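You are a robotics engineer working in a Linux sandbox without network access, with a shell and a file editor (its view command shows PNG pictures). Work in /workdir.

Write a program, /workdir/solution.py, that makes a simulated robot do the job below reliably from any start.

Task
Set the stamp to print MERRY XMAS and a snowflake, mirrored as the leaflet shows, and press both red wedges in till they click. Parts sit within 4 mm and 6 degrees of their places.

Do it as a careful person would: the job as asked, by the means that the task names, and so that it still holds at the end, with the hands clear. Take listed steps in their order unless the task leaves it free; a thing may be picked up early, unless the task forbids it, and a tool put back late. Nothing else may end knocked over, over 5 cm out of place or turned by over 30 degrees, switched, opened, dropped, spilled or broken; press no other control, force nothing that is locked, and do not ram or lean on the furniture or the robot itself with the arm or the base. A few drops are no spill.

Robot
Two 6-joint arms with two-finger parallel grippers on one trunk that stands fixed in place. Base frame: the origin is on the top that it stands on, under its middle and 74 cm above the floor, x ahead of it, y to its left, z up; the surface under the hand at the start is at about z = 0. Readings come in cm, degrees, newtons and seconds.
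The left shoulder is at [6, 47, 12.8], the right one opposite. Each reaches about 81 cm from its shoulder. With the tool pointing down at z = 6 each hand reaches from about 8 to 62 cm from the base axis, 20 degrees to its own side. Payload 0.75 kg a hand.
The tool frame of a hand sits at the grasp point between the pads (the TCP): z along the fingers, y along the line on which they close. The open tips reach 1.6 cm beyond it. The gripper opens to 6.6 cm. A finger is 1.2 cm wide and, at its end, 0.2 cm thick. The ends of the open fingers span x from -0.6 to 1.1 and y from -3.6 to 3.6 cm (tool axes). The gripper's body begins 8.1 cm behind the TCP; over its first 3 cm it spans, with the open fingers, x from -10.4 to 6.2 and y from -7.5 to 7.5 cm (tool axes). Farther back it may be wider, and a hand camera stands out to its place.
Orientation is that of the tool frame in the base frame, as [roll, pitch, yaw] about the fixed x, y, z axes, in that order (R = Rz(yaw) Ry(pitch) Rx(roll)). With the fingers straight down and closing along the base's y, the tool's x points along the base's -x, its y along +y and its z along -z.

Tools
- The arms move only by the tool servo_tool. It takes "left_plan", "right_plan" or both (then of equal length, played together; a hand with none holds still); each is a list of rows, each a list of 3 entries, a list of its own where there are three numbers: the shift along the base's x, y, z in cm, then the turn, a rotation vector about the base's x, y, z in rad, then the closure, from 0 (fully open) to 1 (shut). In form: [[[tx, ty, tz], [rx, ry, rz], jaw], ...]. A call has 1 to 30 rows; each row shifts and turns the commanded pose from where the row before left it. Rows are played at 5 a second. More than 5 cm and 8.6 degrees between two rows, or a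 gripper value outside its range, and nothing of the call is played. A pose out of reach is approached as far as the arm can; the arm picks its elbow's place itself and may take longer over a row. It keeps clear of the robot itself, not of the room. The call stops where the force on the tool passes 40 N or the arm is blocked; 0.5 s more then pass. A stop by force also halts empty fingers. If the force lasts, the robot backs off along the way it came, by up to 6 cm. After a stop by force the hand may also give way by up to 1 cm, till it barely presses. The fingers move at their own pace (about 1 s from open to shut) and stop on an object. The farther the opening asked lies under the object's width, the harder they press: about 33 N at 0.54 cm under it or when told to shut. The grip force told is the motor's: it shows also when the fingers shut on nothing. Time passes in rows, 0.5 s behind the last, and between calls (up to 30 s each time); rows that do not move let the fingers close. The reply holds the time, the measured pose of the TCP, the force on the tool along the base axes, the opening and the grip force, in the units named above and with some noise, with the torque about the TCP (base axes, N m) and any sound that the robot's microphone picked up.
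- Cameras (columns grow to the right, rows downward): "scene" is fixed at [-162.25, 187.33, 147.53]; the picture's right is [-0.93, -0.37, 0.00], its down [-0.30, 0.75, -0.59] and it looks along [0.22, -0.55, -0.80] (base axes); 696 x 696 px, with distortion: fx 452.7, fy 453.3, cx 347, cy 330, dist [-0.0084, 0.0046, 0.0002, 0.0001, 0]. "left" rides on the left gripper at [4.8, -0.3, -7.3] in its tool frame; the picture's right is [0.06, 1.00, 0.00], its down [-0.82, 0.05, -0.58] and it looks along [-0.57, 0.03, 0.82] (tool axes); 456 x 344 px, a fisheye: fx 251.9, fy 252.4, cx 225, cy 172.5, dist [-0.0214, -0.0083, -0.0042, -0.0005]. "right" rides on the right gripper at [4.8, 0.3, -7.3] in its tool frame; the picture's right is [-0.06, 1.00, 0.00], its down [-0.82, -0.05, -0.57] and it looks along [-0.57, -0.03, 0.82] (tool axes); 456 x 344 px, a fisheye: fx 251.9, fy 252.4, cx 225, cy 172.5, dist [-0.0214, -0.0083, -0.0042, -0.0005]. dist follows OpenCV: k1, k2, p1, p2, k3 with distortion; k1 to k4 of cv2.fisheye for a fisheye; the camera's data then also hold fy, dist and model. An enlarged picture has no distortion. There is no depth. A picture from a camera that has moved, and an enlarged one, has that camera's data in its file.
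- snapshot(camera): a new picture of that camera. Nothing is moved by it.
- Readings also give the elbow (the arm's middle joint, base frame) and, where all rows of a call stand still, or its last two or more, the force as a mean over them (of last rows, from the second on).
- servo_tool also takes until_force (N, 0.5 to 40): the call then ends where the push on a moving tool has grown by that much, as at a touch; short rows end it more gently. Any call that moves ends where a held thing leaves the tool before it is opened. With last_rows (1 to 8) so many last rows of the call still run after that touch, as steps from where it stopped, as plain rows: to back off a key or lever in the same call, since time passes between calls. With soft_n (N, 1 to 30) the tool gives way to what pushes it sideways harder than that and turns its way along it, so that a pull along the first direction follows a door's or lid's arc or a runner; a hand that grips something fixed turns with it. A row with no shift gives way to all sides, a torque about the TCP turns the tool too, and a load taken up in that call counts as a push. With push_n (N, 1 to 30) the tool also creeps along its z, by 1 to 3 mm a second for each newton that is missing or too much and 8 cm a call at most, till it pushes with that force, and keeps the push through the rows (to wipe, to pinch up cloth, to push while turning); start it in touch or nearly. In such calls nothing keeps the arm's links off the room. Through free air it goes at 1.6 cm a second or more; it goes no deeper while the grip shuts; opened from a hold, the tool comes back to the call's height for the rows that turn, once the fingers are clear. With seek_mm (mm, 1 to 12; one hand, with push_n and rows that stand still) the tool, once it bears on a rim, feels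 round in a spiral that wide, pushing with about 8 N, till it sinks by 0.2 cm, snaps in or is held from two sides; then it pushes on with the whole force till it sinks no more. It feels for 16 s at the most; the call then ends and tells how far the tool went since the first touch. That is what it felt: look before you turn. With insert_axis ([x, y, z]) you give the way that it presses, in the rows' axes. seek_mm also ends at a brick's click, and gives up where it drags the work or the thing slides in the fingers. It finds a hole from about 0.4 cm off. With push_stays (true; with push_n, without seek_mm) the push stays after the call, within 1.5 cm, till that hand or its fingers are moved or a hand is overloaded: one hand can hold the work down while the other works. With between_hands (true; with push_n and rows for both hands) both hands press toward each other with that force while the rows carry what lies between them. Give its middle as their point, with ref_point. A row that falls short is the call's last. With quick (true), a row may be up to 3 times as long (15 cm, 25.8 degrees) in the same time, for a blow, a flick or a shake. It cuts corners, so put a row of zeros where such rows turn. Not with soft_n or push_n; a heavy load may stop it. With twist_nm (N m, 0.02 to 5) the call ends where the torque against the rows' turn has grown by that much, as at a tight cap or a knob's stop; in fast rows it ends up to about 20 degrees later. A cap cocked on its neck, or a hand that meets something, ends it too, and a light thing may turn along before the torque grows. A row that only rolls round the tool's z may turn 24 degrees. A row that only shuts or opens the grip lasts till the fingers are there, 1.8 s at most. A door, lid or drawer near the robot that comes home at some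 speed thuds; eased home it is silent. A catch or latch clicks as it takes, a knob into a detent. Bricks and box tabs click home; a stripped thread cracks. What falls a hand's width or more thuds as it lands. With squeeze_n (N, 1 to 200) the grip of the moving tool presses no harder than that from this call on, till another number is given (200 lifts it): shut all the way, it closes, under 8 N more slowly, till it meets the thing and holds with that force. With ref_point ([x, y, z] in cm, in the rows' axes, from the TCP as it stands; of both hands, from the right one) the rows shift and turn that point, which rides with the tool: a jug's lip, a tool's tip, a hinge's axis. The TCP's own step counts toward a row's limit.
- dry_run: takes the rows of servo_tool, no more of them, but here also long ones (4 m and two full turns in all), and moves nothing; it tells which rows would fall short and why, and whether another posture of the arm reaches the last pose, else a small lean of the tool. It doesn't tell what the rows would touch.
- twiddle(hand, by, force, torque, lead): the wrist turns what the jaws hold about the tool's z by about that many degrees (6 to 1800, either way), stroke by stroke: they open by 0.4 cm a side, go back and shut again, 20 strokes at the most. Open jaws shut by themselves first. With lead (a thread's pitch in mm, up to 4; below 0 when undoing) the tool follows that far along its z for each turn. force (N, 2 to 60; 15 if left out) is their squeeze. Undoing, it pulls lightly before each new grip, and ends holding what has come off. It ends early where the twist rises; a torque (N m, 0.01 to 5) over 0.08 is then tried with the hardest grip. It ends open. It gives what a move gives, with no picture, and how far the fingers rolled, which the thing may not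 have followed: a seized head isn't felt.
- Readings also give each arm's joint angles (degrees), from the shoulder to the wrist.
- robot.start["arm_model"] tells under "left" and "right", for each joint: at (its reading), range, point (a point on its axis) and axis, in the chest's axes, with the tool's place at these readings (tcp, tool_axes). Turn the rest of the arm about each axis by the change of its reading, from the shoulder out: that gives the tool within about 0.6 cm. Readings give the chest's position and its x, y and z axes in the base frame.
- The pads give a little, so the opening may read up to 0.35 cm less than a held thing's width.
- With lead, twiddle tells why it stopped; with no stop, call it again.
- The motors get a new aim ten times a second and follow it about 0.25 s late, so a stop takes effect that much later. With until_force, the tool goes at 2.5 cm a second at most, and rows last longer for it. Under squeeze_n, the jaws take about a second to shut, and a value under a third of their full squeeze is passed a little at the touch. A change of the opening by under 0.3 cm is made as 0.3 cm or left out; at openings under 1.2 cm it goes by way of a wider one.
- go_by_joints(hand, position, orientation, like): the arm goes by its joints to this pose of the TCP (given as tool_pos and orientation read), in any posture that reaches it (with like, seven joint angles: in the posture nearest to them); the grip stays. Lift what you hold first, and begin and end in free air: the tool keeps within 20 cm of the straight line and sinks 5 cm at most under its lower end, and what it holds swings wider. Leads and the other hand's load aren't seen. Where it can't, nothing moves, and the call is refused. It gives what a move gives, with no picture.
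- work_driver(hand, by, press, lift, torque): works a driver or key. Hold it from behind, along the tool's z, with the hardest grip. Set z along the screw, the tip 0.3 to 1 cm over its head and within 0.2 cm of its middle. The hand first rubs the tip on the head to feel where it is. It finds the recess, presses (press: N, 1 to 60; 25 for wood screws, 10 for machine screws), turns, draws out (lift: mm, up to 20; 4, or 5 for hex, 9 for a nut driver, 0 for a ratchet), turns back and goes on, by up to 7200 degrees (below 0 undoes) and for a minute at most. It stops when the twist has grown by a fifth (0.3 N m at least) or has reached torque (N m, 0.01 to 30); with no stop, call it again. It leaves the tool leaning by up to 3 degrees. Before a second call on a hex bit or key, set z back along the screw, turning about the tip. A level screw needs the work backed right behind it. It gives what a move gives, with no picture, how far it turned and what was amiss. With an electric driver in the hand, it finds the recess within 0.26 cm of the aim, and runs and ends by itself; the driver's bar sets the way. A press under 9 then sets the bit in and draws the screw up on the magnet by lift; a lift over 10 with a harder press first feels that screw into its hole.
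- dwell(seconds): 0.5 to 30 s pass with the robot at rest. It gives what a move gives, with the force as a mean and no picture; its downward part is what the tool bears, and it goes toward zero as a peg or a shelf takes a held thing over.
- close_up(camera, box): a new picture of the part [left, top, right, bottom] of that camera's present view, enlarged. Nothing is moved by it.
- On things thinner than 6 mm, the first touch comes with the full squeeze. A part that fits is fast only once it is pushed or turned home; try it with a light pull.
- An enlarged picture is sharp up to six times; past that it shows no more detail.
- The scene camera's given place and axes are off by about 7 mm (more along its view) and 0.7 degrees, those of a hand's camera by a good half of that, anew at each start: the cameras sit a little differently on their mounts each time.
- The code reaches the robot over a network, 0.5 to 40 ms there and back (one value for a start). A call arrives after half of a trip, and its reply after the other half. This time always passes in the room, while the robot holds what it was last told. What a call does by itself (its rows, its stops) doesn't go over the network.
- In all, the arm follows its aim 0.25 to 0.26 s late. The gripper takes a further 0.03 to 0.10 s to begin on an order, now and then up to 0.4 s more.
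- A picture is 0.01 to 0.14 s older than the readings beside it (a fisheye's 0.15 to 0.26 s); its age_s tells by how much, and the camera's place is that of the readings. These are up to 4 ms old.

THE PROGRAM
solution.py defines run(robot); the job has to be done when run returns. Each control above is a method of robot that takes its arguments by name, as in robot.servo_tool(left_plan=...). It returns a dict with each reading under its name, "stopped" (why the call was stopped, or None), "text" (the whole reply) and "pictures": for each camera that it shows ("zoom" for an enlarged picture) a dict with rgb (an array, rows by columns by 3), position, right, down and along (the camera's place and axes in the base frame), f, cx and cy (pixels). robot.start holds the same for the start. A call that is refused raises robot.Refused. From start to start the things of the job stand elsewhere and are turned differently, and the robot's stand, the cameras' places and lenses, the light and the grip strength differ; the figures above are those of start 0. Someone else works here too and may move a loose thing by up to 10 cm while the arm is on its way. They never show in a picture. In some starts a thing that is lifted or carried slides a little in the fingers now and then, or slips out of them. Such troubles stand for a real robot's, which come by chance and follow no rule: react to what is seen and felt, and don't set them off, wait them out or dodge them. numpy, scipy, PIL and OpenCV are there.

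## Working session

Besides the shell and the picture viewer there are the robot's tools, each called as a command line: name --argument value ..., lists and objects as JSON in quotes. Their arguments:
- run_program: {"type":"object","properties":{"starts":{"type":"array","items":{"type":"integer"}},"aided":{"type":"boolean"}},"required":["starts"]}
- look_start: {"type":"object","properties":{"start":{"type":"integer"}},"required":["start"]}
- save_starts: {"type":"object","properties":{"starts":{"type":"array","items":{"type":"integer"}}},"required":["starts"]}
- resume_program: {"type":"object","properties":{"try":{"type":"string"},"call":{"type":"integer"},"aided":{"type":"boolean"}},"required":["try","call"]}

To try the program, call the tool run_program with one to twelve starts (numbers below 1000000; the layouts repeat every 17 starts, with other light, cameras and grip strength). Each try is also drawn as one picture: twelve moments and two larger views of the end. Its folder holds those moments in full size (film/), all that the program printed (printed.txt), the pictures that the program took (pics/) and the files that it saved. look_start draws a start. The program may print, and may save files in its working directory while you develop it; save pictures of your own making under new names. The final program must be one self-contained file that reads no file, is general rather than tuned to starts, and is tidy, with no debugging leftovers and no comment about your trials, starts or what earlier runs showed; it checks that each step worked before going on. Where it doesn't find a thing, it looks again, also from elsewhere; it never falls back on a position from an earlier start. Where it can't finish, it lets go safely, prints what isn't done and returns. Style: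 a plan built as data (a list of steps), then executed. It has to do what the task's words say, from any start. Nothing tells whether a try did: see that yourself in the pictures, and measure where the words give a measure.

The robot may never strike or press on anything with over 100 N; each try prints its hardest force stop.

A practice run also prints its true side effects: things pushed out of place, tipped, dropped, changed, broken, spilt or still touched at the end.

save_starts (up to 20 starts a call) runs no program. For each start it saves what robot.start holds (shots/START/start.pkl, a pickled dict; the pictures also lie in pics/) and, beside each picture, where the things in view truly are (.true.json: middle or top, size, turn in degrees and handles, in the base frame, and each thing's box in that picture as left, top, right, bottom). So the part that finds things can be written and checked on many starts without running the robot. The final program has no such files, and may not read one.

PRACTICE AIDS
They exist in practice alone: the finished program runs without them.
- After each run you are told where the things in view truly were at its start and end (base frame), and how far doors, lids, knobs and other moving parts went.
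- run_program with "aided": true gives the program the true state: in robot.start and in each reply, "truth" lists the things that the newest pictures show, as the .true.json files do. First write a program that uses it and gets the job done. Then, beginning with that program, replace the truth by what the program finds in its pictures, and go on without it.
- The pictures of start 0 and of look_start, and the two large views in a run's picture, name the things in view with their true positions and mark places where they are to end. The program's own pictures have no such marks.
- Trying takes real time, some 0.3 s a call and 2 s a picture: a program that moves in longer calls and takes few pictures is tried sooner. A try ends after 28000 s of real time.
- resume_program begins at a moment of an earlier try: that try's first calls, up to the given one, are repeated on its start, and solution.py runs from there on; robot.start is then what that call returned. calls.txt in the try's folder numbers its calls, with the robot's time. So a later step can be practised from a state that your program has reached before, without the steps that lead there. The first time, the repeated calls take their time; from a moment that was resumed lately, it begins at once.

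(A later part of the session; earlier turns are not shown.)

run_program --starts '[1]' --aided true

```text
start 1: the program ran to its end; ended at 3 s after 9 calls; force stops 0; side effects: none; picture: runs/003_start1/film.png
truly, at the start (base frame, cm): type holder middle [38.0, -21.6, 0.8], turned 1.0 degrees; letter m block middle [24.6, -9.4, 1.3], turned -174.0 degrees; letter e block middle [32.1, -13.2, 1.3], turned -124.0 degrees; letter r block middle [27.5, -2.5, 1.3], turned -5.0 degrees; letter r block middle [24.1, -23.6, 1.3], turned -174.0 degrees; letter y block middle [29.5, -54.3, 1.3], turned 107.0 degrees; letter x block middle [26.3, -30.0, 1.3], turned -68.0 degrees; letter m block middle [25.2, -34.2, 1.3], turned -68.0 degrees; letter a block middle [35.4, -40.4, 1.3], turned -159.0 degrees; letter s block middle [44.5, -4.5, 1.3], turned -74.0 degrees; snowflake block middle [35.9, -35.4, 1.3], turned -66.0 degrees; red wedge middle [40.6, -30.6, 0.7], turned 28.0 degrees; red wedge middle [18.4, -33.6, 0.7], turned 105.0 degrees; thick rainbow tag middle [40.5, 49.3, 2.3], turned -90.0 degrees; rainbow trimmings board middle [34.0, 46.0, 1.1], turned -90.0 degrees; sample card middle [43.5, 27.5, 0.5], turned -90.0 degrees
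truly, at the end (base frame, cm): type holder middle [38.0, -21.6, 0.8], turned 1.0 degrees; letter m block middle [24.6, -9.4, 1.3], turned -174.0 degrees; letter e block middle [32.1, -13.2, 1.3], turned -124.0 degrees; letter r block middle [27.5, -2.5, 1.3], turned -5.0 degrees; letter r block middle [24.1, -23.6, 1.3], turned -174.0 degrees; letter y block middle [29.5, -54.3, 1.3], turned 107.0 degrees; letter x block middle [26.3, -30.0, 1.3], turned -68.0 degrees; letter m block middle [25.2, -34.2, 1.3], turned -68.0 degrees; letter a block middle [35.4, -40.4, 1.3], turned -159.0 degrees; letter s block middle [44.5, -4.5, 1.3], turned -74.0 degrees; snowflake block middle [35.9, -35.4, 1.3], turned -66.0 degrees; red wedge middle [40.6, -30.6, 0.7], turned 28.0 degrees; red wedge middle [18.4, -33.6, 0.7], turned 105.0 degrees; thick rainbow tag middle [40.5, 49.3, 2.3], turned -90.0 degrees; rainbow trimmings board middle [34.0, 46.0, 1.1], turned -90.0 degrees; stamp leaflet middle [60.6, -25.6, 13.3], turned -90.0 degrees
t angles: [-0.2, -3.8, 0.0, 92.5, 0.0, 92.6, -0.4]
left_elbow: [9.91, 47.01, 43.09]
right_tool_pos: [26.74, -25.3, 27.62]
right_orientation: [-179.2, 24.3, -179.4]
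right_ft_force: [-0.7, -2.8, -2.4]
right_moment: [-0.02, 0.03, -0.01]
right_grip_width: 6.59
right_grasp_force: 0.1
right_joint angles: [60.3, -20.0, 0.0, 104.6, -21.3, 83.7, 60.0]
right_elbow: [3.69, -51.0, 43.0]
right joints allow a turn about the tool's z of: [110.0, -230.0]
chest position: [-0.01, -0.02, 12.8]
chest axes: [[1.0, 0.0, 0.0], [0.0, 1.0, 0.0], [0.0, 0.0, 1.0]]
dict_keys(['stopped', 'text', 'time_s', 'left_tool_pos', 'left_orientation', 'left_ft_force', 'left_moment', 'left_grip_width', 'left_grasp_force', 'left_joint angles', 'left_elbow', 'right_tool_pos', 'right_orientation', 'right_ft_force', 'right_moment', 'right_grip_width', 'right_grasp_force', 'right_joint angles', 'right_elbow', "right joints allow a turn about the tool's z of", 'chest position', 'chest axes', 'truth', 'pictures']) dict_keys([])
taken
1.77 times; it has an f, cx and cy of its own {'position': array([ 19.48, -25.03,  32.37]), 'right': array([0.0507, 0.9987, 0.0117]), 'down': array([ 0.5063, -0.0358,  0.8616]), 'along': array([ 0.8608, -0.0377, -0.5074]), 'f': 446.2, 'cx': 215.6, 'cy': 288.9, 'age_s': 0.246} (456, 456, 3)
time_s: 3.4
left_tool_pos: [39.5, 47.11, 23.88]
left_orientation: [180.0, -1.2, 179.9]
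left_ft_force: [-1.1, 0.1, -0.1]
left_moment: [-0.05, 0.02, -0.03]
left_grip_width: 6.59
left_grasp_force: 0.1
left_joint angles: [-0.2, -3.8, 0.0, 92.5, 0.0, 92.6, -0.4]
left_elbow: [9.91, 47.01, 43.09]
right_tool_pos: [35.83, -21.68, 14.14]
right_orientation: [-179.7, -19.4, 179.0]
right_ft_force: [-3.9, -3.3, -1.6]
right_moment: [-0.05, -0.01, -0.05]
right_grip_width: 6.59
right_grasp_force: 0.0
right_joint angles: [34.7, 18.3, 0.0, 84.0, 11.0, 93.7, 34.8]
right_elbow: [18.41, -38.38, 39.41]
right joints allow a turn about the tool's z of: [140.0, -210.0]
chest position: [-0.01, -0.02, 12.8]
chest axes: [[1.0, 0.0, 0.0], [0.0, 1.0, 0.0], [0.0, 0.0, 1.0]]
dict_keys(['stopped', 'text', 'time_s', 'left_tool_pos', 'left_orientation', 'left_ft_force', 'left_moment', 'left_grip_width', 'left_grasp_force', 'left_joint angles', 'left_elbow', 'right_tool_pos', 'right_orientation', 'right_ft_force', 'right_moment', 'right_grip_width', 'right_grasp_force', 'right_joint angles', 'right_elbow', "right joints allow a turn about the tool's z of", 'chest position', 'chest axes', 'truth', 'pictures']) dict_keys([])
```

```bash
cd /workdir; ls -R runs/003_start1; cat runs/003_start1/calls.txt
```

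```text
runs/003_start1:
calls.txt
film
film.png
pics
printed.txt
solution.py

runs/003_start1/film:
00_0s.png
01_0s.png
02_0s.png
03_0s.png
04_0s.png
05_0s.png
06_3s.png
07_3s.png
08_3s.png
09_3s.png
10_3s.png
11_3s.png

runs/003_start1/pics:
000_left.json
000_left.png
000_right.json
000_right.png
000_scene.json
000_scene.png
001_zoom.json
001_zoom.png
002_zoom.json
002_zoom.png
003_zoom.json
003_zoom.png
005_right.json
005_right.png
006_zoom.json
006_zoom.png
008_right.json
008_right.png
009_zoom.json
009_zoom.png
1 0.1 s close_up
2 0.1 s close_up
3 0.1 s close_up
4 1.4 s servo_tool
5 1.4 s snapshot
6 1.4 s close_up
7 3.4 s servo_tool
8 3.4 s snapshot
9 3.4 s close_up
```

View /workdir/runs/003_start1/film.png

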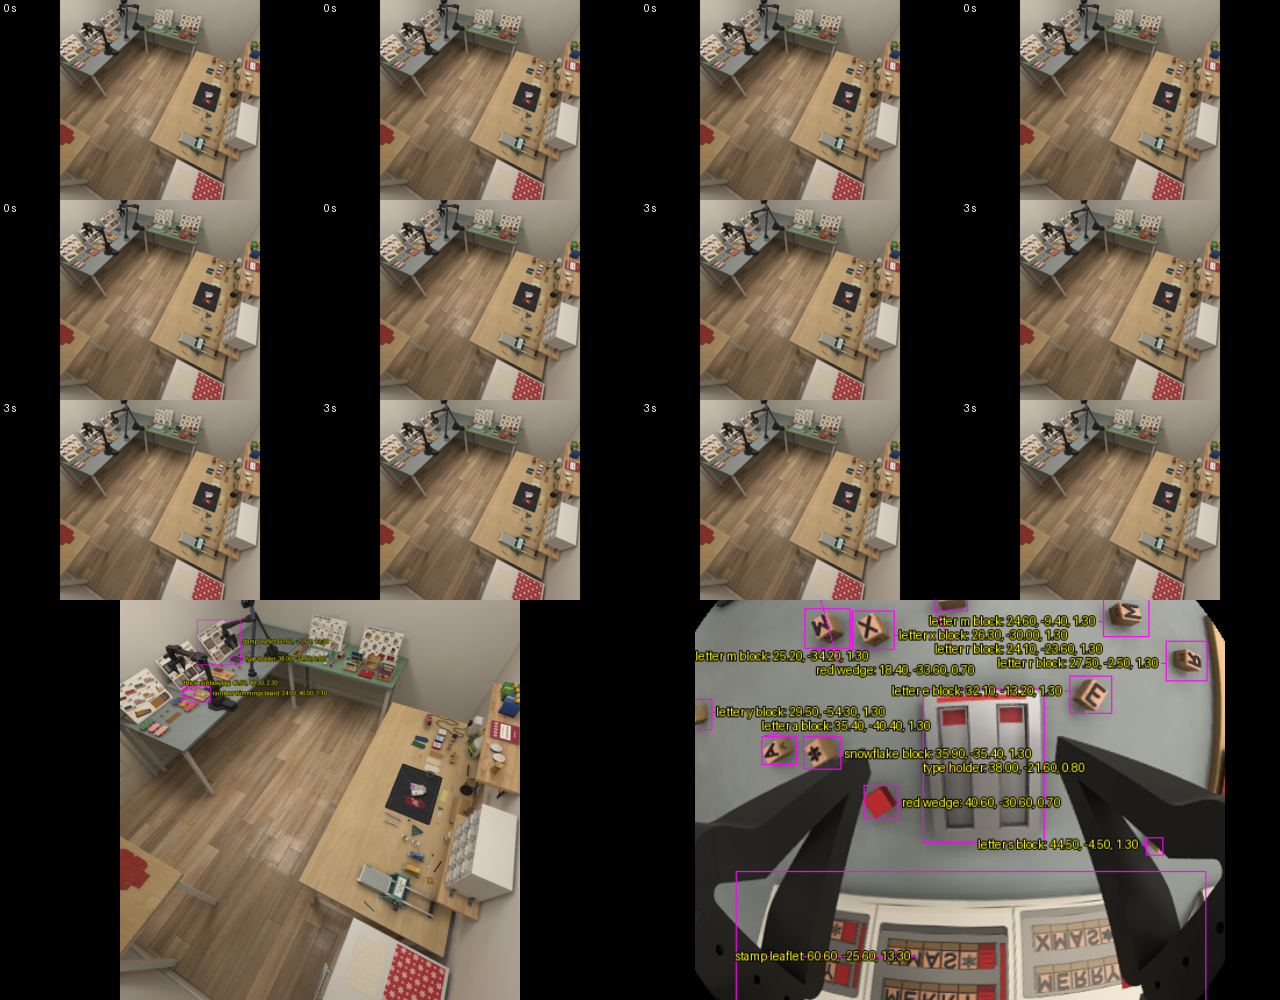

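```bash
cd /workdir; python3 - <<'E'
import cv2,numpy as np
p='runs/003_start1/pics/'
ims=[cv2.imread(p+n) for n in ['001_zoom.png','002_zoom.png','006_zoom.png','003_zoom.png','009_zoom.png']]
print([i.shape for i in ims])
ims=[cv2.rotate(i,cv2.ROTATE_180) for i in ims]
cv2.imwrite('dev/a.png',cv2.resize(np.vstack([np.hstack(ims[:3]),np.hstack(ims[3:]+[ims[0]*0])]),None,fx=1.4,fy=1.4,interpolation=cv2.INTER_CUBIC))
E
```

```text
[(456, 456, 3), (456, 456, 3), (456, 456, 3), (456, 456, 3), (456, 456, 3)]
```

View /workdir/dev/a.png

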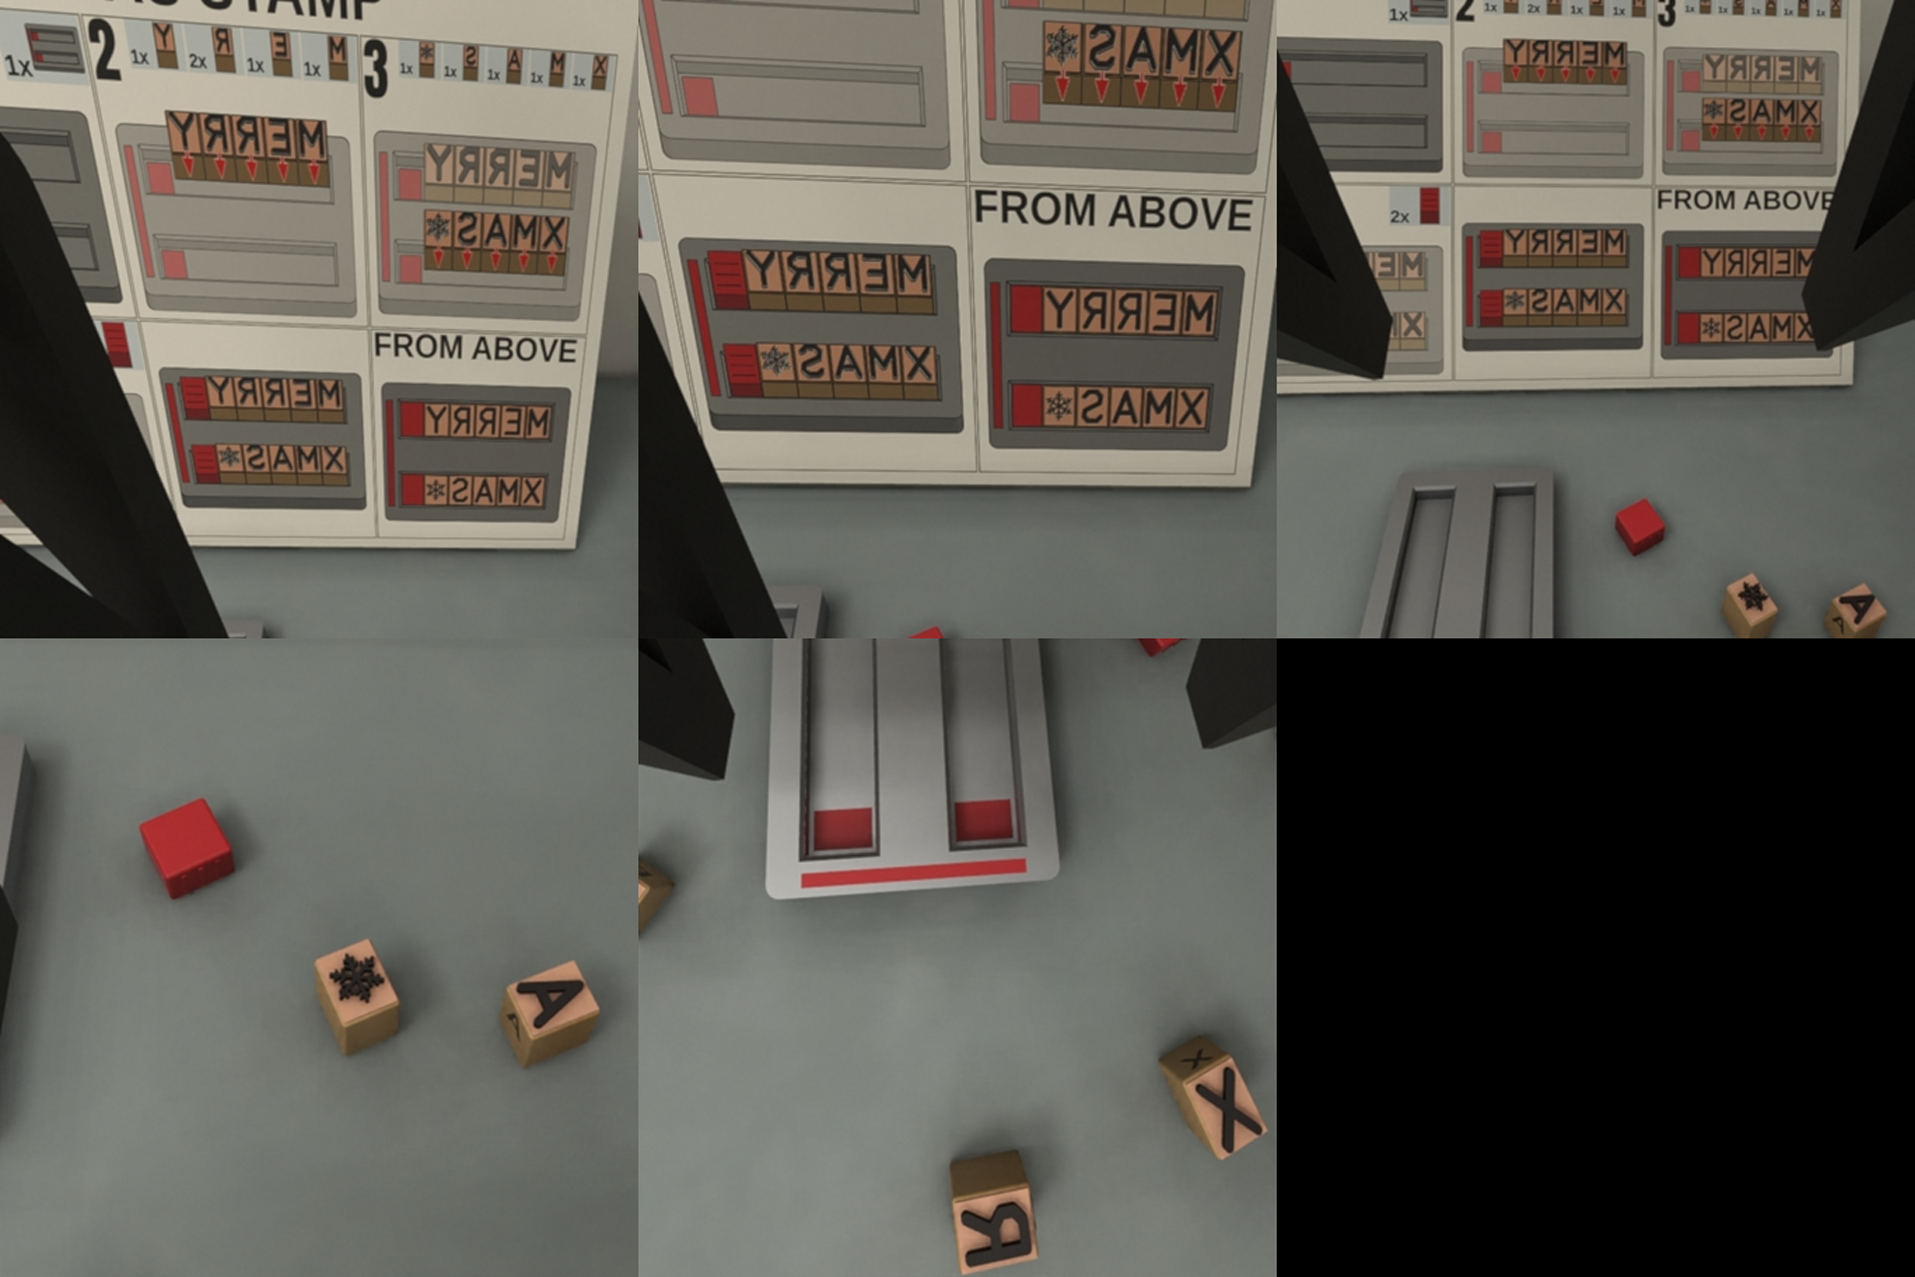

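```bash
cd /workdir; cat > dev/lib0.py <<'E'
import numpy as np, pickle, os, cv2
from scipy.spatial.transform import Rotation as Rot
DOWN=Rot.from_euler('xyz',[180,0,180],degrees=True)
def ori(yaw=0,pitch=0):
    return Rot.from_euler('z',yaw,degrees=True)*Rot.from_euler('y',pitch,degrees=True)*DOWN
def pose(r):
    return np.array(r['right_tool_pos'],float), Rot.from_euler('xyz',r['right_orientation'],degrees=True)
def project(pic,P):
    P=np.atleast_2d(P)-pic['position']
    c=np.stack([P@pic['right'],P@pic['down'],P@pic['along']],1)
    if pic.get('model')=='fisheye':
        r=np.hypot(c[:,0],c[:,1]); th=np.arctan2(r,c[:,2]); k=pic['dist']
        td=th*(1+k[0]*th**2+k[1]*th**4+k[2]*th**6+k[3]*th**8)
        return np.stack([pic['f']*td*c[:,0]/r+pic['cx'],pic['fy']*td*c[:,1]/r+pic['cy']],1)
    return np.stack([pic['f']*c[:,0]/c[:,2]+pic['cx'],pic['f']*c[:,1]/c[:,2]+pic['cy']],1)
class A:
    def __init__(s,robot):
        s.robot=robot; s.r=robot.start; s.p,s.R=pose(s.r); s.jaw=0; s.log=[]; s.n=0
    def go(s,p,R=None,jaw=None,step=3,**k):
        R=s.R if R is None else R
        if jaw is not None: s.jaw=jaw
        d=np.array(p,float)-s.p; w=(R*s.R.inv()).as_rotvec()
        n=int(max(np.linalg.norm(d)/step,np.linalg.norm(w)/0.12))+1
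        s.r=s.robot.servo_tool(right_plan=[[list(d/n),list(w/n),s.jaw]]*n,**k)
        s.p=np.array(p,float); s.R=R
        q,Q=pose(s.r)
        print('go',np.round(s.p,2),'err',np.round(q-s.p,2),np.round(np.degrees((Q*R.inv()).as_rotvec()),1),s.r['stopped'],'F',s.r['right_ft_force'],'w',s.r['right_grip_width'],s.r['right_grasp_force'],'t',s.r['time_s'])
        s.log.append(('go',s.p,R.as_matrix(),{k:v for k,v in s.r.items() if k!='pictures'}))
    def snap(s):
        z=s.robot.snapshot(camera='right'); s.pic=z['pictures']['right']; s.log.append(('snap',z,{k:v for k,v in s.r.items() if k!='pictures'})); return s.pic
    def zoom(s,box):
        z=s.robot.close_up(camera='right',box=[float(b) for b in box]); s.log.append(('zoom',z,{k:v for k,v in s.r.items() if k!='pictures'},box)); print(z['text']); return z['pictures']['zoom']
    def zoom_at(s,P,h):
        u=project(s.pic,P)[0]; return s.zoom([u[0]-h,u[1]-h,u[0]+h,u[1]+h])
    def look(s,P,dist,yaw,pitch):
        R=ori(yaw,pitch)
        cam=R.apply([4.8,0.3,-7.3]); al=R.apply([-0.57,-0.03,0.82]); dn=R.apply([-0.82,-0.05,-0.57])
        ray=al*np.cos(0.25)-dn*np.sin(0.25)
        s.go(np.array(P)-ray*dist-cam,R)
    def save(s): pickle.dump(s.log,open('log.pkl','wb'))
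E
cat dev/lib0.py > solution.py; cat >> solution.py <<'E'
def run(robot):
    print(os.getcwd(), os.path.exists('/workdir/dev/lib0.py'))
    a=A(robot)
    a.go([22,-25,24],ori(0,-35)); a.snap()
    for P in ([58,-11,8],[60,-11,19],[61,-25,22],[61,-39,22]): a.zoom_at(P,45)
    a.go([30,-30,14],ori(0,0))
    W=[40.6,-30.6,0.7]
    a.look(W,14,28,0); a.snap(); a.zoom_at(W,45)
    a.look(W,14,-62,0); a.snap(); a.zoom_at(W,45)
    a.look(W,14,28,35); a.snap(); a.zoom_at(W,45)
    H=[38,-21.6,1.6]
    a.look(H,16,0,20); a.snap(); a.zoom_at(H,110); a.zoom_at([34,-21.6,1.6],65); a.zoom_at([42,-21.6,1.6],65)
    a.look(H,16,90,10); a.snap(); a.zoom_at(H,110); a.zoom_at([34,-21.6,1.6],65)
    a.go([30,-30,14],ori(0,0),jaw=0.7); a.go(a.p);a.snap(); a.zoom([150,70,300,220])
    a.go(a.p,jaw=1); a.go(a.p);a.snap(); a.zoom([150,70,300,220])
    a.save()
E
```

```text
(no output)
```

run_program --starts '[1]' --aided true

```text
start 1: the program crashed; ended at 13 s after 19 calls; force stops 0; side effects: none; picture: runs/004_start1/film.png
truly, at the start (base frame, cm): type holder middle [38.0, -21.6, 0.8], turned 1.0 degrees; letter m block middle [24.6, -9.4, 1.3], turned -174.0 degrees; letter e block middle [32.1, -13.2, 1.3], turned -124.0 degrees; letter r block middle [27.5, -2.5, 1.3], turned -5.0 degrees; letter r block middle [24.1, -23.6, 1.3], turned -174.0 degrees; letter y block middle [29.5, -54.3, 1.3], turned 107.0 degrees; letter x block middle [26.3, -30.0, 1.3], turned -68.0 degrees; letter m block middle [25.2, -34.2, 1.3], turned -68.0 degrees; letter a block middle [35.4, -40.4, 1.3], turned -159.0 degrees; letter s block middle [44.5, -4.5, 1.3], turned -74.0 degrees; snowflake block middle [35.9, -35.4, 1.3], turned -66.0 degrees;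 red wedge middle [40.6, -30.6, 0.7], turned 28.0 degrees; red wedge middle [18.4, -33.6, 0.7], turned 105.0 degrees; thick rainbow tag middle [40.5, 49.3, 2.3], turned -90.0 degrees; rainbow trimmings board middle [34.0, 46.0, 1.1], turned -90.0 degrees; sample card middle [43.5, 27.5, 0.5], turned -90.0 degrees
truly, at the end (base frame, cm): type holder middle [38.0, -21.6, 0.8], turned 1.0 degrees; letter m block middle [24.6, -9.4, 1.3], turned -174.0 degrees; letter e block middle [32.1, -13.2, 1.3], turned -124.0 degrees; letter r block middle [27.5, -2.5, 1.3], turned -5.0 degrees; letter r block middle [24.1, -23.6, 1.3], turned -174.0 degrees; letter y block middle [29.5, -54.3, 1.3], turned 107.0 degrees; letter x block middle [26.3, -30.0, 1.3], turned -68.0 degrees; letter m block middle [25.2, -34.2, 1.3], turned -68.0 degrees; letter a block middle [35.4, -40.4, 1.3], turned -159.0 degrees; letter s block middle [44.5, -4.5, 1.3], turned -74.0 degrees; snowflake block middle [35.9, -35.4, 1.3], turned -66.0 degrees; red wedge middle [40.6, -30.6, 0.7], turned 28.0 degrees; red wedge middle [18.4, -33.6, 0.7], turned 105.0 degrees; thick rainbow tag middle [40.5, 49.3, 2.3], turned -90.0 degrees; stamp leaflet middle [63.7, -24.1, 13.3], turned -87.0 degrees; rainbow trimmings board middle [34.0, 46.0, 1.1], turned -90.0 degrees
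/workdir/runs/004_start1 True
go [ 22. -25.  24.] err [-0.13 -0.21  0.31] [0.2 0.2 0.1] None F [1.0, 0.3, 2.1] w 6.59 0.1 t 1.7
4.33 times; it has an f, cx and cy of its own
4.16 times; it has an f, cx and cy of its own
4.63 times; it has an f, cx and cy of its own
4.30 times; it has an f, cx and cy of its own
go [ 30. -30.  14.] err [-0.59 -0.36 -0.11] [-0.1 -0.3 -0.2] None F [-2.7, -2.2, -1.9] w 6.59 0.0 t 3.5
go [ 40.55 -30.7    6.5 ] err [-0.78 -0.16 -0.27] [ 0.1  0.6 -0.4] None F [-3.6, -0.9, 0.4] w 6.59 0.1 t 5.0
4.74 times; it has an f, cx and cy of its own
go [ 40.5  -30.55   6.5 ] err [-0.36 -0.34 -0.29] [-1.   0.5  0.5] None F [-2.9, -2.8, -0.7] w 6.59 0.1 t 8.4
4.51 times; it has an f, cx and cy of its own
go [ 43.5  -29.13   5.5 ] err [-0.27 -0.27 -0.19] [ 0.2  0.2 -1.2] None F [-7.6, -2.7, 1.3] w 6.59 0.0 t 11.7
4.63 times; it has an f, cx and cy of its own
go [ 39.88 -21.63   9.08] err [ 0.14 -0.24 -1.02] [-0.8  1.1  0.2] None F [6.1, 2.6, -1.6] w 6.59 0.0 t 13.3
Traceback (most recent call last):
  File "solution.py", line 52, in run
    a.look(H,16,0,20); a.snap(); a.zoom_at(H,110); a.zoom_at([34,-21.6,1.6],65); a.zoom_at([42,-21.6,1.6],65)
                                 ~~~~~~~~~^^^^^^^
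  File "solution.py", line 34, in zoom_at
    u=project(s.pic,P)[0]; return s.zoom([u[0]-h,u[1]-h,u[0]+h,u[1]+h])
                                  ~~~~~~^^^^^^^^^^^^^^^^^^^^^^^^^^^^^^^
  File "solution.py", line 32, in zoom
    z=s.robot.close_up(camera='right',box=[float(b) for b in box]); s.log.append(('zoom',z,{k:v for k,v in s.r.items() if k!='pictures'},box)); print(z['text']); return z['pictures']['zoom']
Refused: -3.816065015718678 is not a number from 0 to 344
```

```bash
cd /workdir; cat > dev/mont.py <<'E'
import cv2,numpy as np,sys,glob
def mont(files,out='dev/a.png',cols=3,size=600,rot=True):
    ims=[]
    for f in files:
        i=cv2.imread(f) if isinstance(f,str) else f
        if rot: i=cv2.rotate(i,cv2.ROTATE_180)
        s=size/max(i.shape[:2]); i=cv2.resize(i,None,fx=s,fy=s,interpolation=cv2.INTER_CUBIC if s>1 else cv2.INTER_AREA)
        o=np.zeros((size,size,3),np.uint8); o[:i.shape[0],:i.shape[1]]=i[:size,:size]
        if isinstance(f,str): cv2.putText(o,f.split('/')[-1][:-4],(3,14),0,.5,(0,255,255),1)
        ims.append(o)
    while len(ims)%cols: ims.append(ims[0]*0)
    cv2.imwrite(out,np.vstack([np.hstack(ims[i:i+cols]) for i in range(0,len(ims),cols)]))
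if __name__=='__main__':
    mont(sys.argv[3:],cols=int(sys.argv[1]),size=int(sys.argv[2]))
E
ls runs/004_start1/pics/*.png; python3 dev/mont.py 4 480 runs/004_start1/pics/*zoom.png runs/004_start1/pics/002_right.png
```

```text
runs/004_start1/pics/000_left.png
runs/004_start1/pics/000_right.png
runs/004_start1/pics/000_scene.png
runs/004_start1/pics/002_right.png
runs/004_start1/pics/003_zoom.png
runs/004_start1/pics/004_zoom.png
runs/004_start1/pics/005_zoom.png
runs/004_start1/pics/006_zoom.png
runs/004_start1/pics/010_right.png
runs/004_start1/pics/011_zoom.png
runs/004_start1/pics/013_right.png
runs/004_start1/pics/014_zoom.png
runs/004_start1/pics/017_right.png
runs/004_start1/pics/018_zoom.png
runs/004_start1/pics/020_right.png
```

View /workdir/dev/a.png

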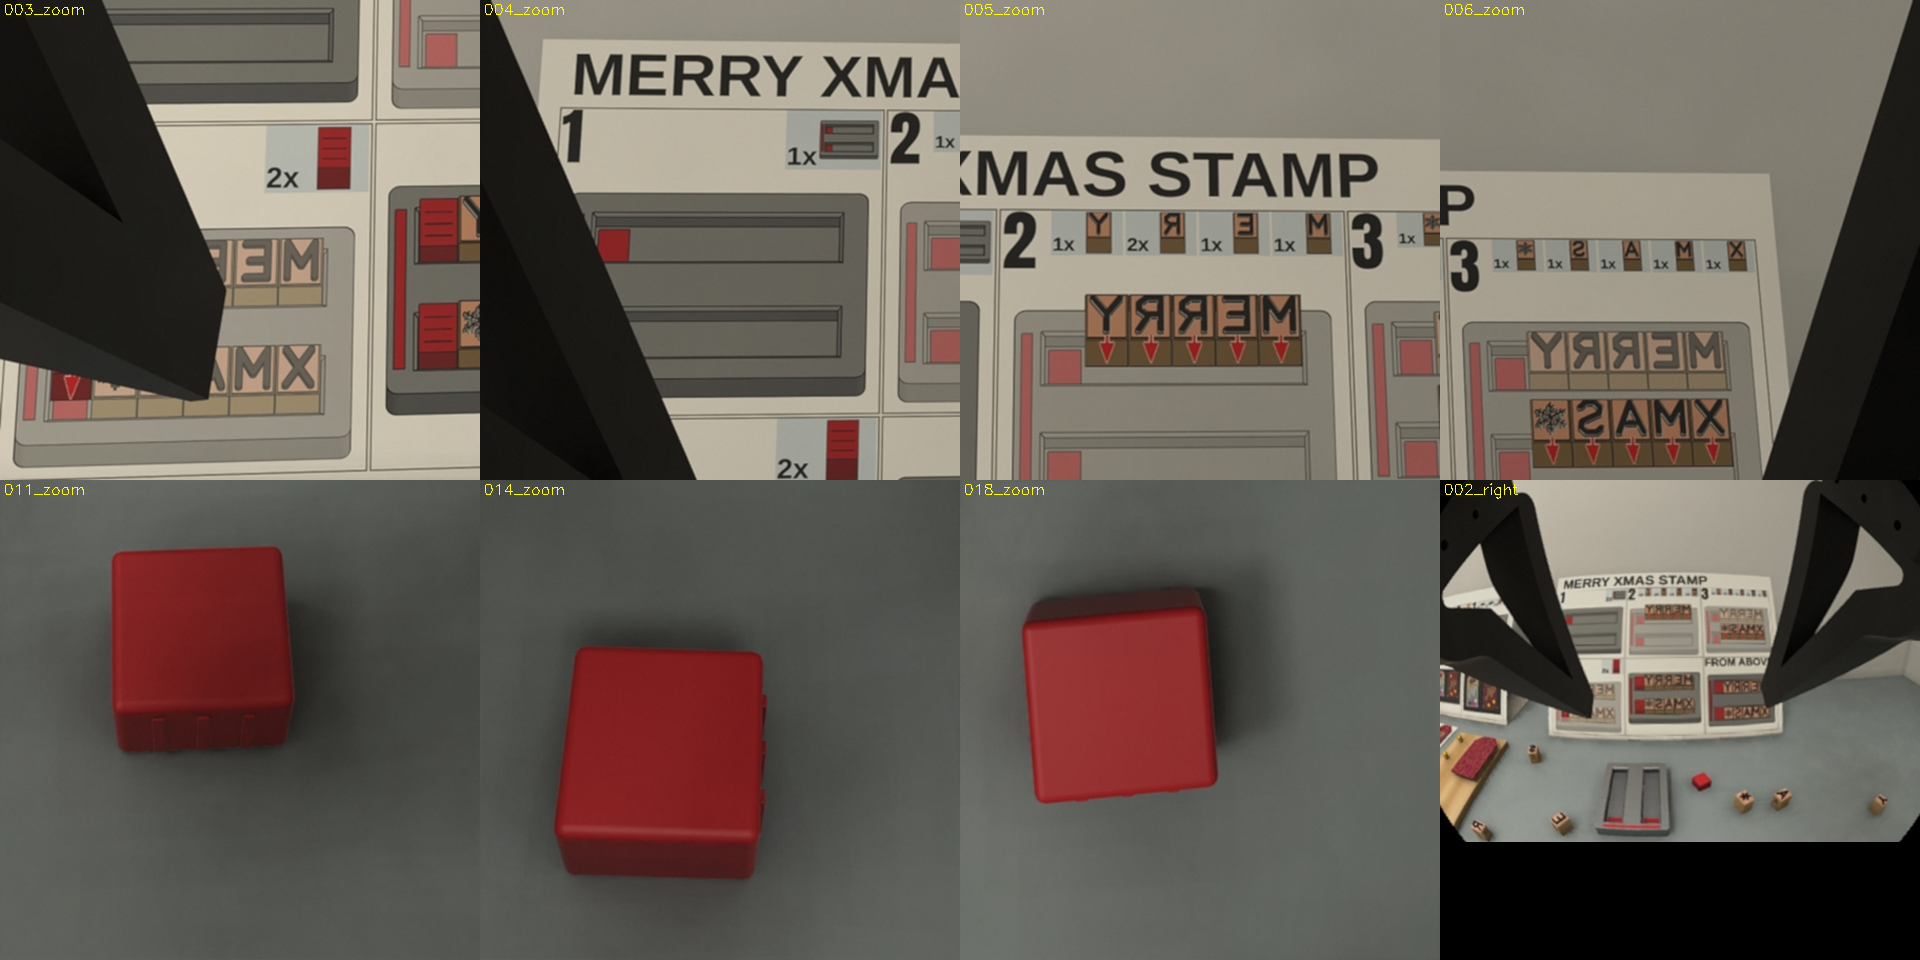

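```bash
cd /workdir; sed -i 's/box=\[float(b) for b in box\]/box=[float(np.clip(b,0,m)) for b,m in zip(box,(456,344,456,344))]/' dev/lib0.py; cat dev/lib0.py > solution.py; cat >> solution.py <<'E'
def run(robot):
    a=A(robot)
    a.go([30,-22,14],ori(0,0))
    H=[38,-21.6,1.6]
    a.look(H,17,0,5); a.snap(); a.zoom_at(H,100); a.zoom_at([34,-21.6,1.6],65); a.zoom_at([42,-21.6,1.6],65)
    a.look(H,17,90,0); a.snap(); a.zoom_at(H,100); a.zoom_at([34,-21.6,1.6],65)
    a.look(H,17,170,0); a.snap(); a.zoom_at(H,100); a.zoom_at([34,-21.6,1.6],65)
    a.go([30,-22,14],ori(90,0))
    a.go([30,-42,14],ori(0,0),jaw=0.7); a.go(a.p);a.snap(); a.zoom([150,70,300,220])
    a.go(a.p,jaw=1); a.go(a.p);a.snap(); a.zoom([150,70,300,220])
    a.go([20,-10,14],ori(90,0),jaw=0.7); a.go(a.p);
    robot.close_up(camera='scene',box=[150,50,266,166])
    a.save()
E
```

```text
(no output)
```

run_program --starts '[1]' --aided true

```text
start 1: the program ran to its end; ended at 22 s after 26 calls; force stops 0; side effects: none; picture: runs/005_start1/film.png
truly, at the start (base frame, cm): type holder middle [38.0, -21.6, 0.8], turned 1.0 degrees; letter m block middle [24.6, -9.4, 1.3], turned -174.0 degrees; letter e block middle [32.1, -13.2, 1.3], turned -124.0 degrees; letter r block middle [27.5, -2.5, 1.3], turned -5.0 degrees; letter r block middle [24.1, -23.6, 1.3], turned -174.0 degrees; letter y block middle [29.5, -54.3, 1.3], turned 107.0 degrees; letter x block middle [26.3, -30.0, 1.3], turned -68.0 degrees; letter m block middle [25.2, -34.2, 1.3], turned -68.0 degrees; letter a block middle [35.4, -40.4, 1.3], turned -159.0 degrees; letter s block middle [44.5, -4.5, 1.3], turned -74.0 degrees; snowflake block middle [35.9, -35.4, 1.3], turned -66.0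 degrees; red wedge middle [40.6, -30.6, 0.7], turned 28.0 degrees; red wedge middle [18.4, -33.6, 0.7], turned 105.0 degrees; thick rainbow tag middle [40.5, 49.3, 2.3], turned -90.0 degrees; rainbow trimmings board middle [34.0, 46.0, 1.1], turned -90.0 degrees; sample card middle [43.5, 27.5, 0.5], turned -90.0 degrees
truly, at the end (base frame, cm): type holder middle [38.0, -21.6, 0.8], turned 1.0 degrees; letter m block middle [24.6, -9.4, 1.3], turned -174.0 degrees; letter e block middle [32.1, -13.2, 1.3], turned -124.0 degrees; letter r block middle [27.5, -2.5, 1.3], turned -5.0 degrees; letter r block middle [24.1, -23.6, 1.3], turned -174.0 degrees; letter y block middle [29.5, -54.3, 1.3], turned 107.0 degrees; letter x block middle [26.3, -30.0, 1.3], turned -68.0 degrees; letter a block middle [35.4, -40.4, 1.3], turned -159.0 degrees; letter s block middle [44.5, -4.5, 1.3], turned -74.0 degrees; snowflake block middle [35.9, -35.4, 1.3], turned -66.0 degrees; red wedge middle [40.6, -30.6, 0.7], turned 28.0 degrees; red wedge middle [18.4, -33.6, 0.7], turned 105.0 degrees; thick rainbow tag middle [40.5, 49.3, 2.3], turned -90.0 degrees; gold joy topper middle [25.5, 9.0, 2.5], turned -90.0 degrees; rainbow trimmings board middle [34.0, 46.0, 1.1], turned -90.0 degrees; burgundy trimmings board middle [34.0, 9.0, 1.1], turned -90.0 degrees
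go [ 30. -22.  14.] err [-0.41 -0.67 -0.13] [-0.5  0.4  0. ] None F [-1.9, -3.1, -1.1] w 6.59 0.1 t 1.7
go [ 37.61 -21.62  10.27] err [-0.42 -0.41 -0.32] [-0.5  0.1 -0.4] None F [-4.0, -3.1, -0.3] w 6.59 0.0 t 2.9
1.79 times; it has an f, cx and cy of its own
2.80 times; it has an f, cx and cy of its own
3.31 times; it has an f, cx and cy of its own
go [ 38.02 -22.74  10.2 ] err [-0.05  0.11 -0.59] [-0.2  1.7 -0.5] None F [4.2, 3.9, 0.5] w 6.59 0.1 t 6.2
1.79 times; it has an f, cx and cy of its own
2.84 times; it has an f, cx and cy of its own
go [ 39.13 -21.78  10.2 ] err [-0.26 -0.42 -0.39] [-1.1  1.8 -0.6] None F [-2.9, -3.5, -0.9] w 6.59 0.1 t 9.2
1.75 times; it has an f, cx and cy of its own
3.29 times; it has an f, cx and cy of its own
go [ 30. -22.  14.] err [ 0.32 -0.1  -0.21] [-0.1  1.4  0.5] None F [3.3, 3.5, -0.6] w 6.59 0.0 t 12.2
go [ 30. -42.  14.] err [0.14 0.08 0.11] [0.4 0.1 0.6] None F [3.8, 0.6, 0.3] w 2.02 0.1 t 15.5
go [ 30. -42.  14.] err [0.12 0.08 0.11] [0.4 0.1 0.5] None F [4.0, 1.6, 0.2] w 2.02 0.0 t 16.2
2.76 times; it has an f, cx and cy of its own
go [ 30. -42.  14.] err [0.05 0.02 0.09] [ 0.3  0.3 -0. ] None F [3.1, 2.1, 0.8] w 0.0 24.5 t 17.3
go [ 30. -42.  14.] err [0.04 0.01 0.08] [ 0.3  0.3 -0. ] None F [2.6, 1.5, 0.0] w 0.0 24.8 t 18.1
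2.76 times; it has an f, cx and cy of its own
go [ 20. -10.  14.] err [ 0.09 -0.39 -0.22] [-0.5  1.1 -0.7] None F [-1.0, -3.6, -1.5] w 2.0 0.1 t 21.4
go [ 20. -10.  14.] err [ 0.14 -0.34 -0.23] [-0.5  1.1 -0.6] None F [-1.1, -3.9, -1.6] w 2.0 0.1 t 22.1
```

```bash
cd /workdir; python3 dev/mont.py 4 480 runs/005_start1/pics/*zoom.png $(ls runs/005_start1/pics/*_right.png | tail -2)
```

```text
(no output)
```

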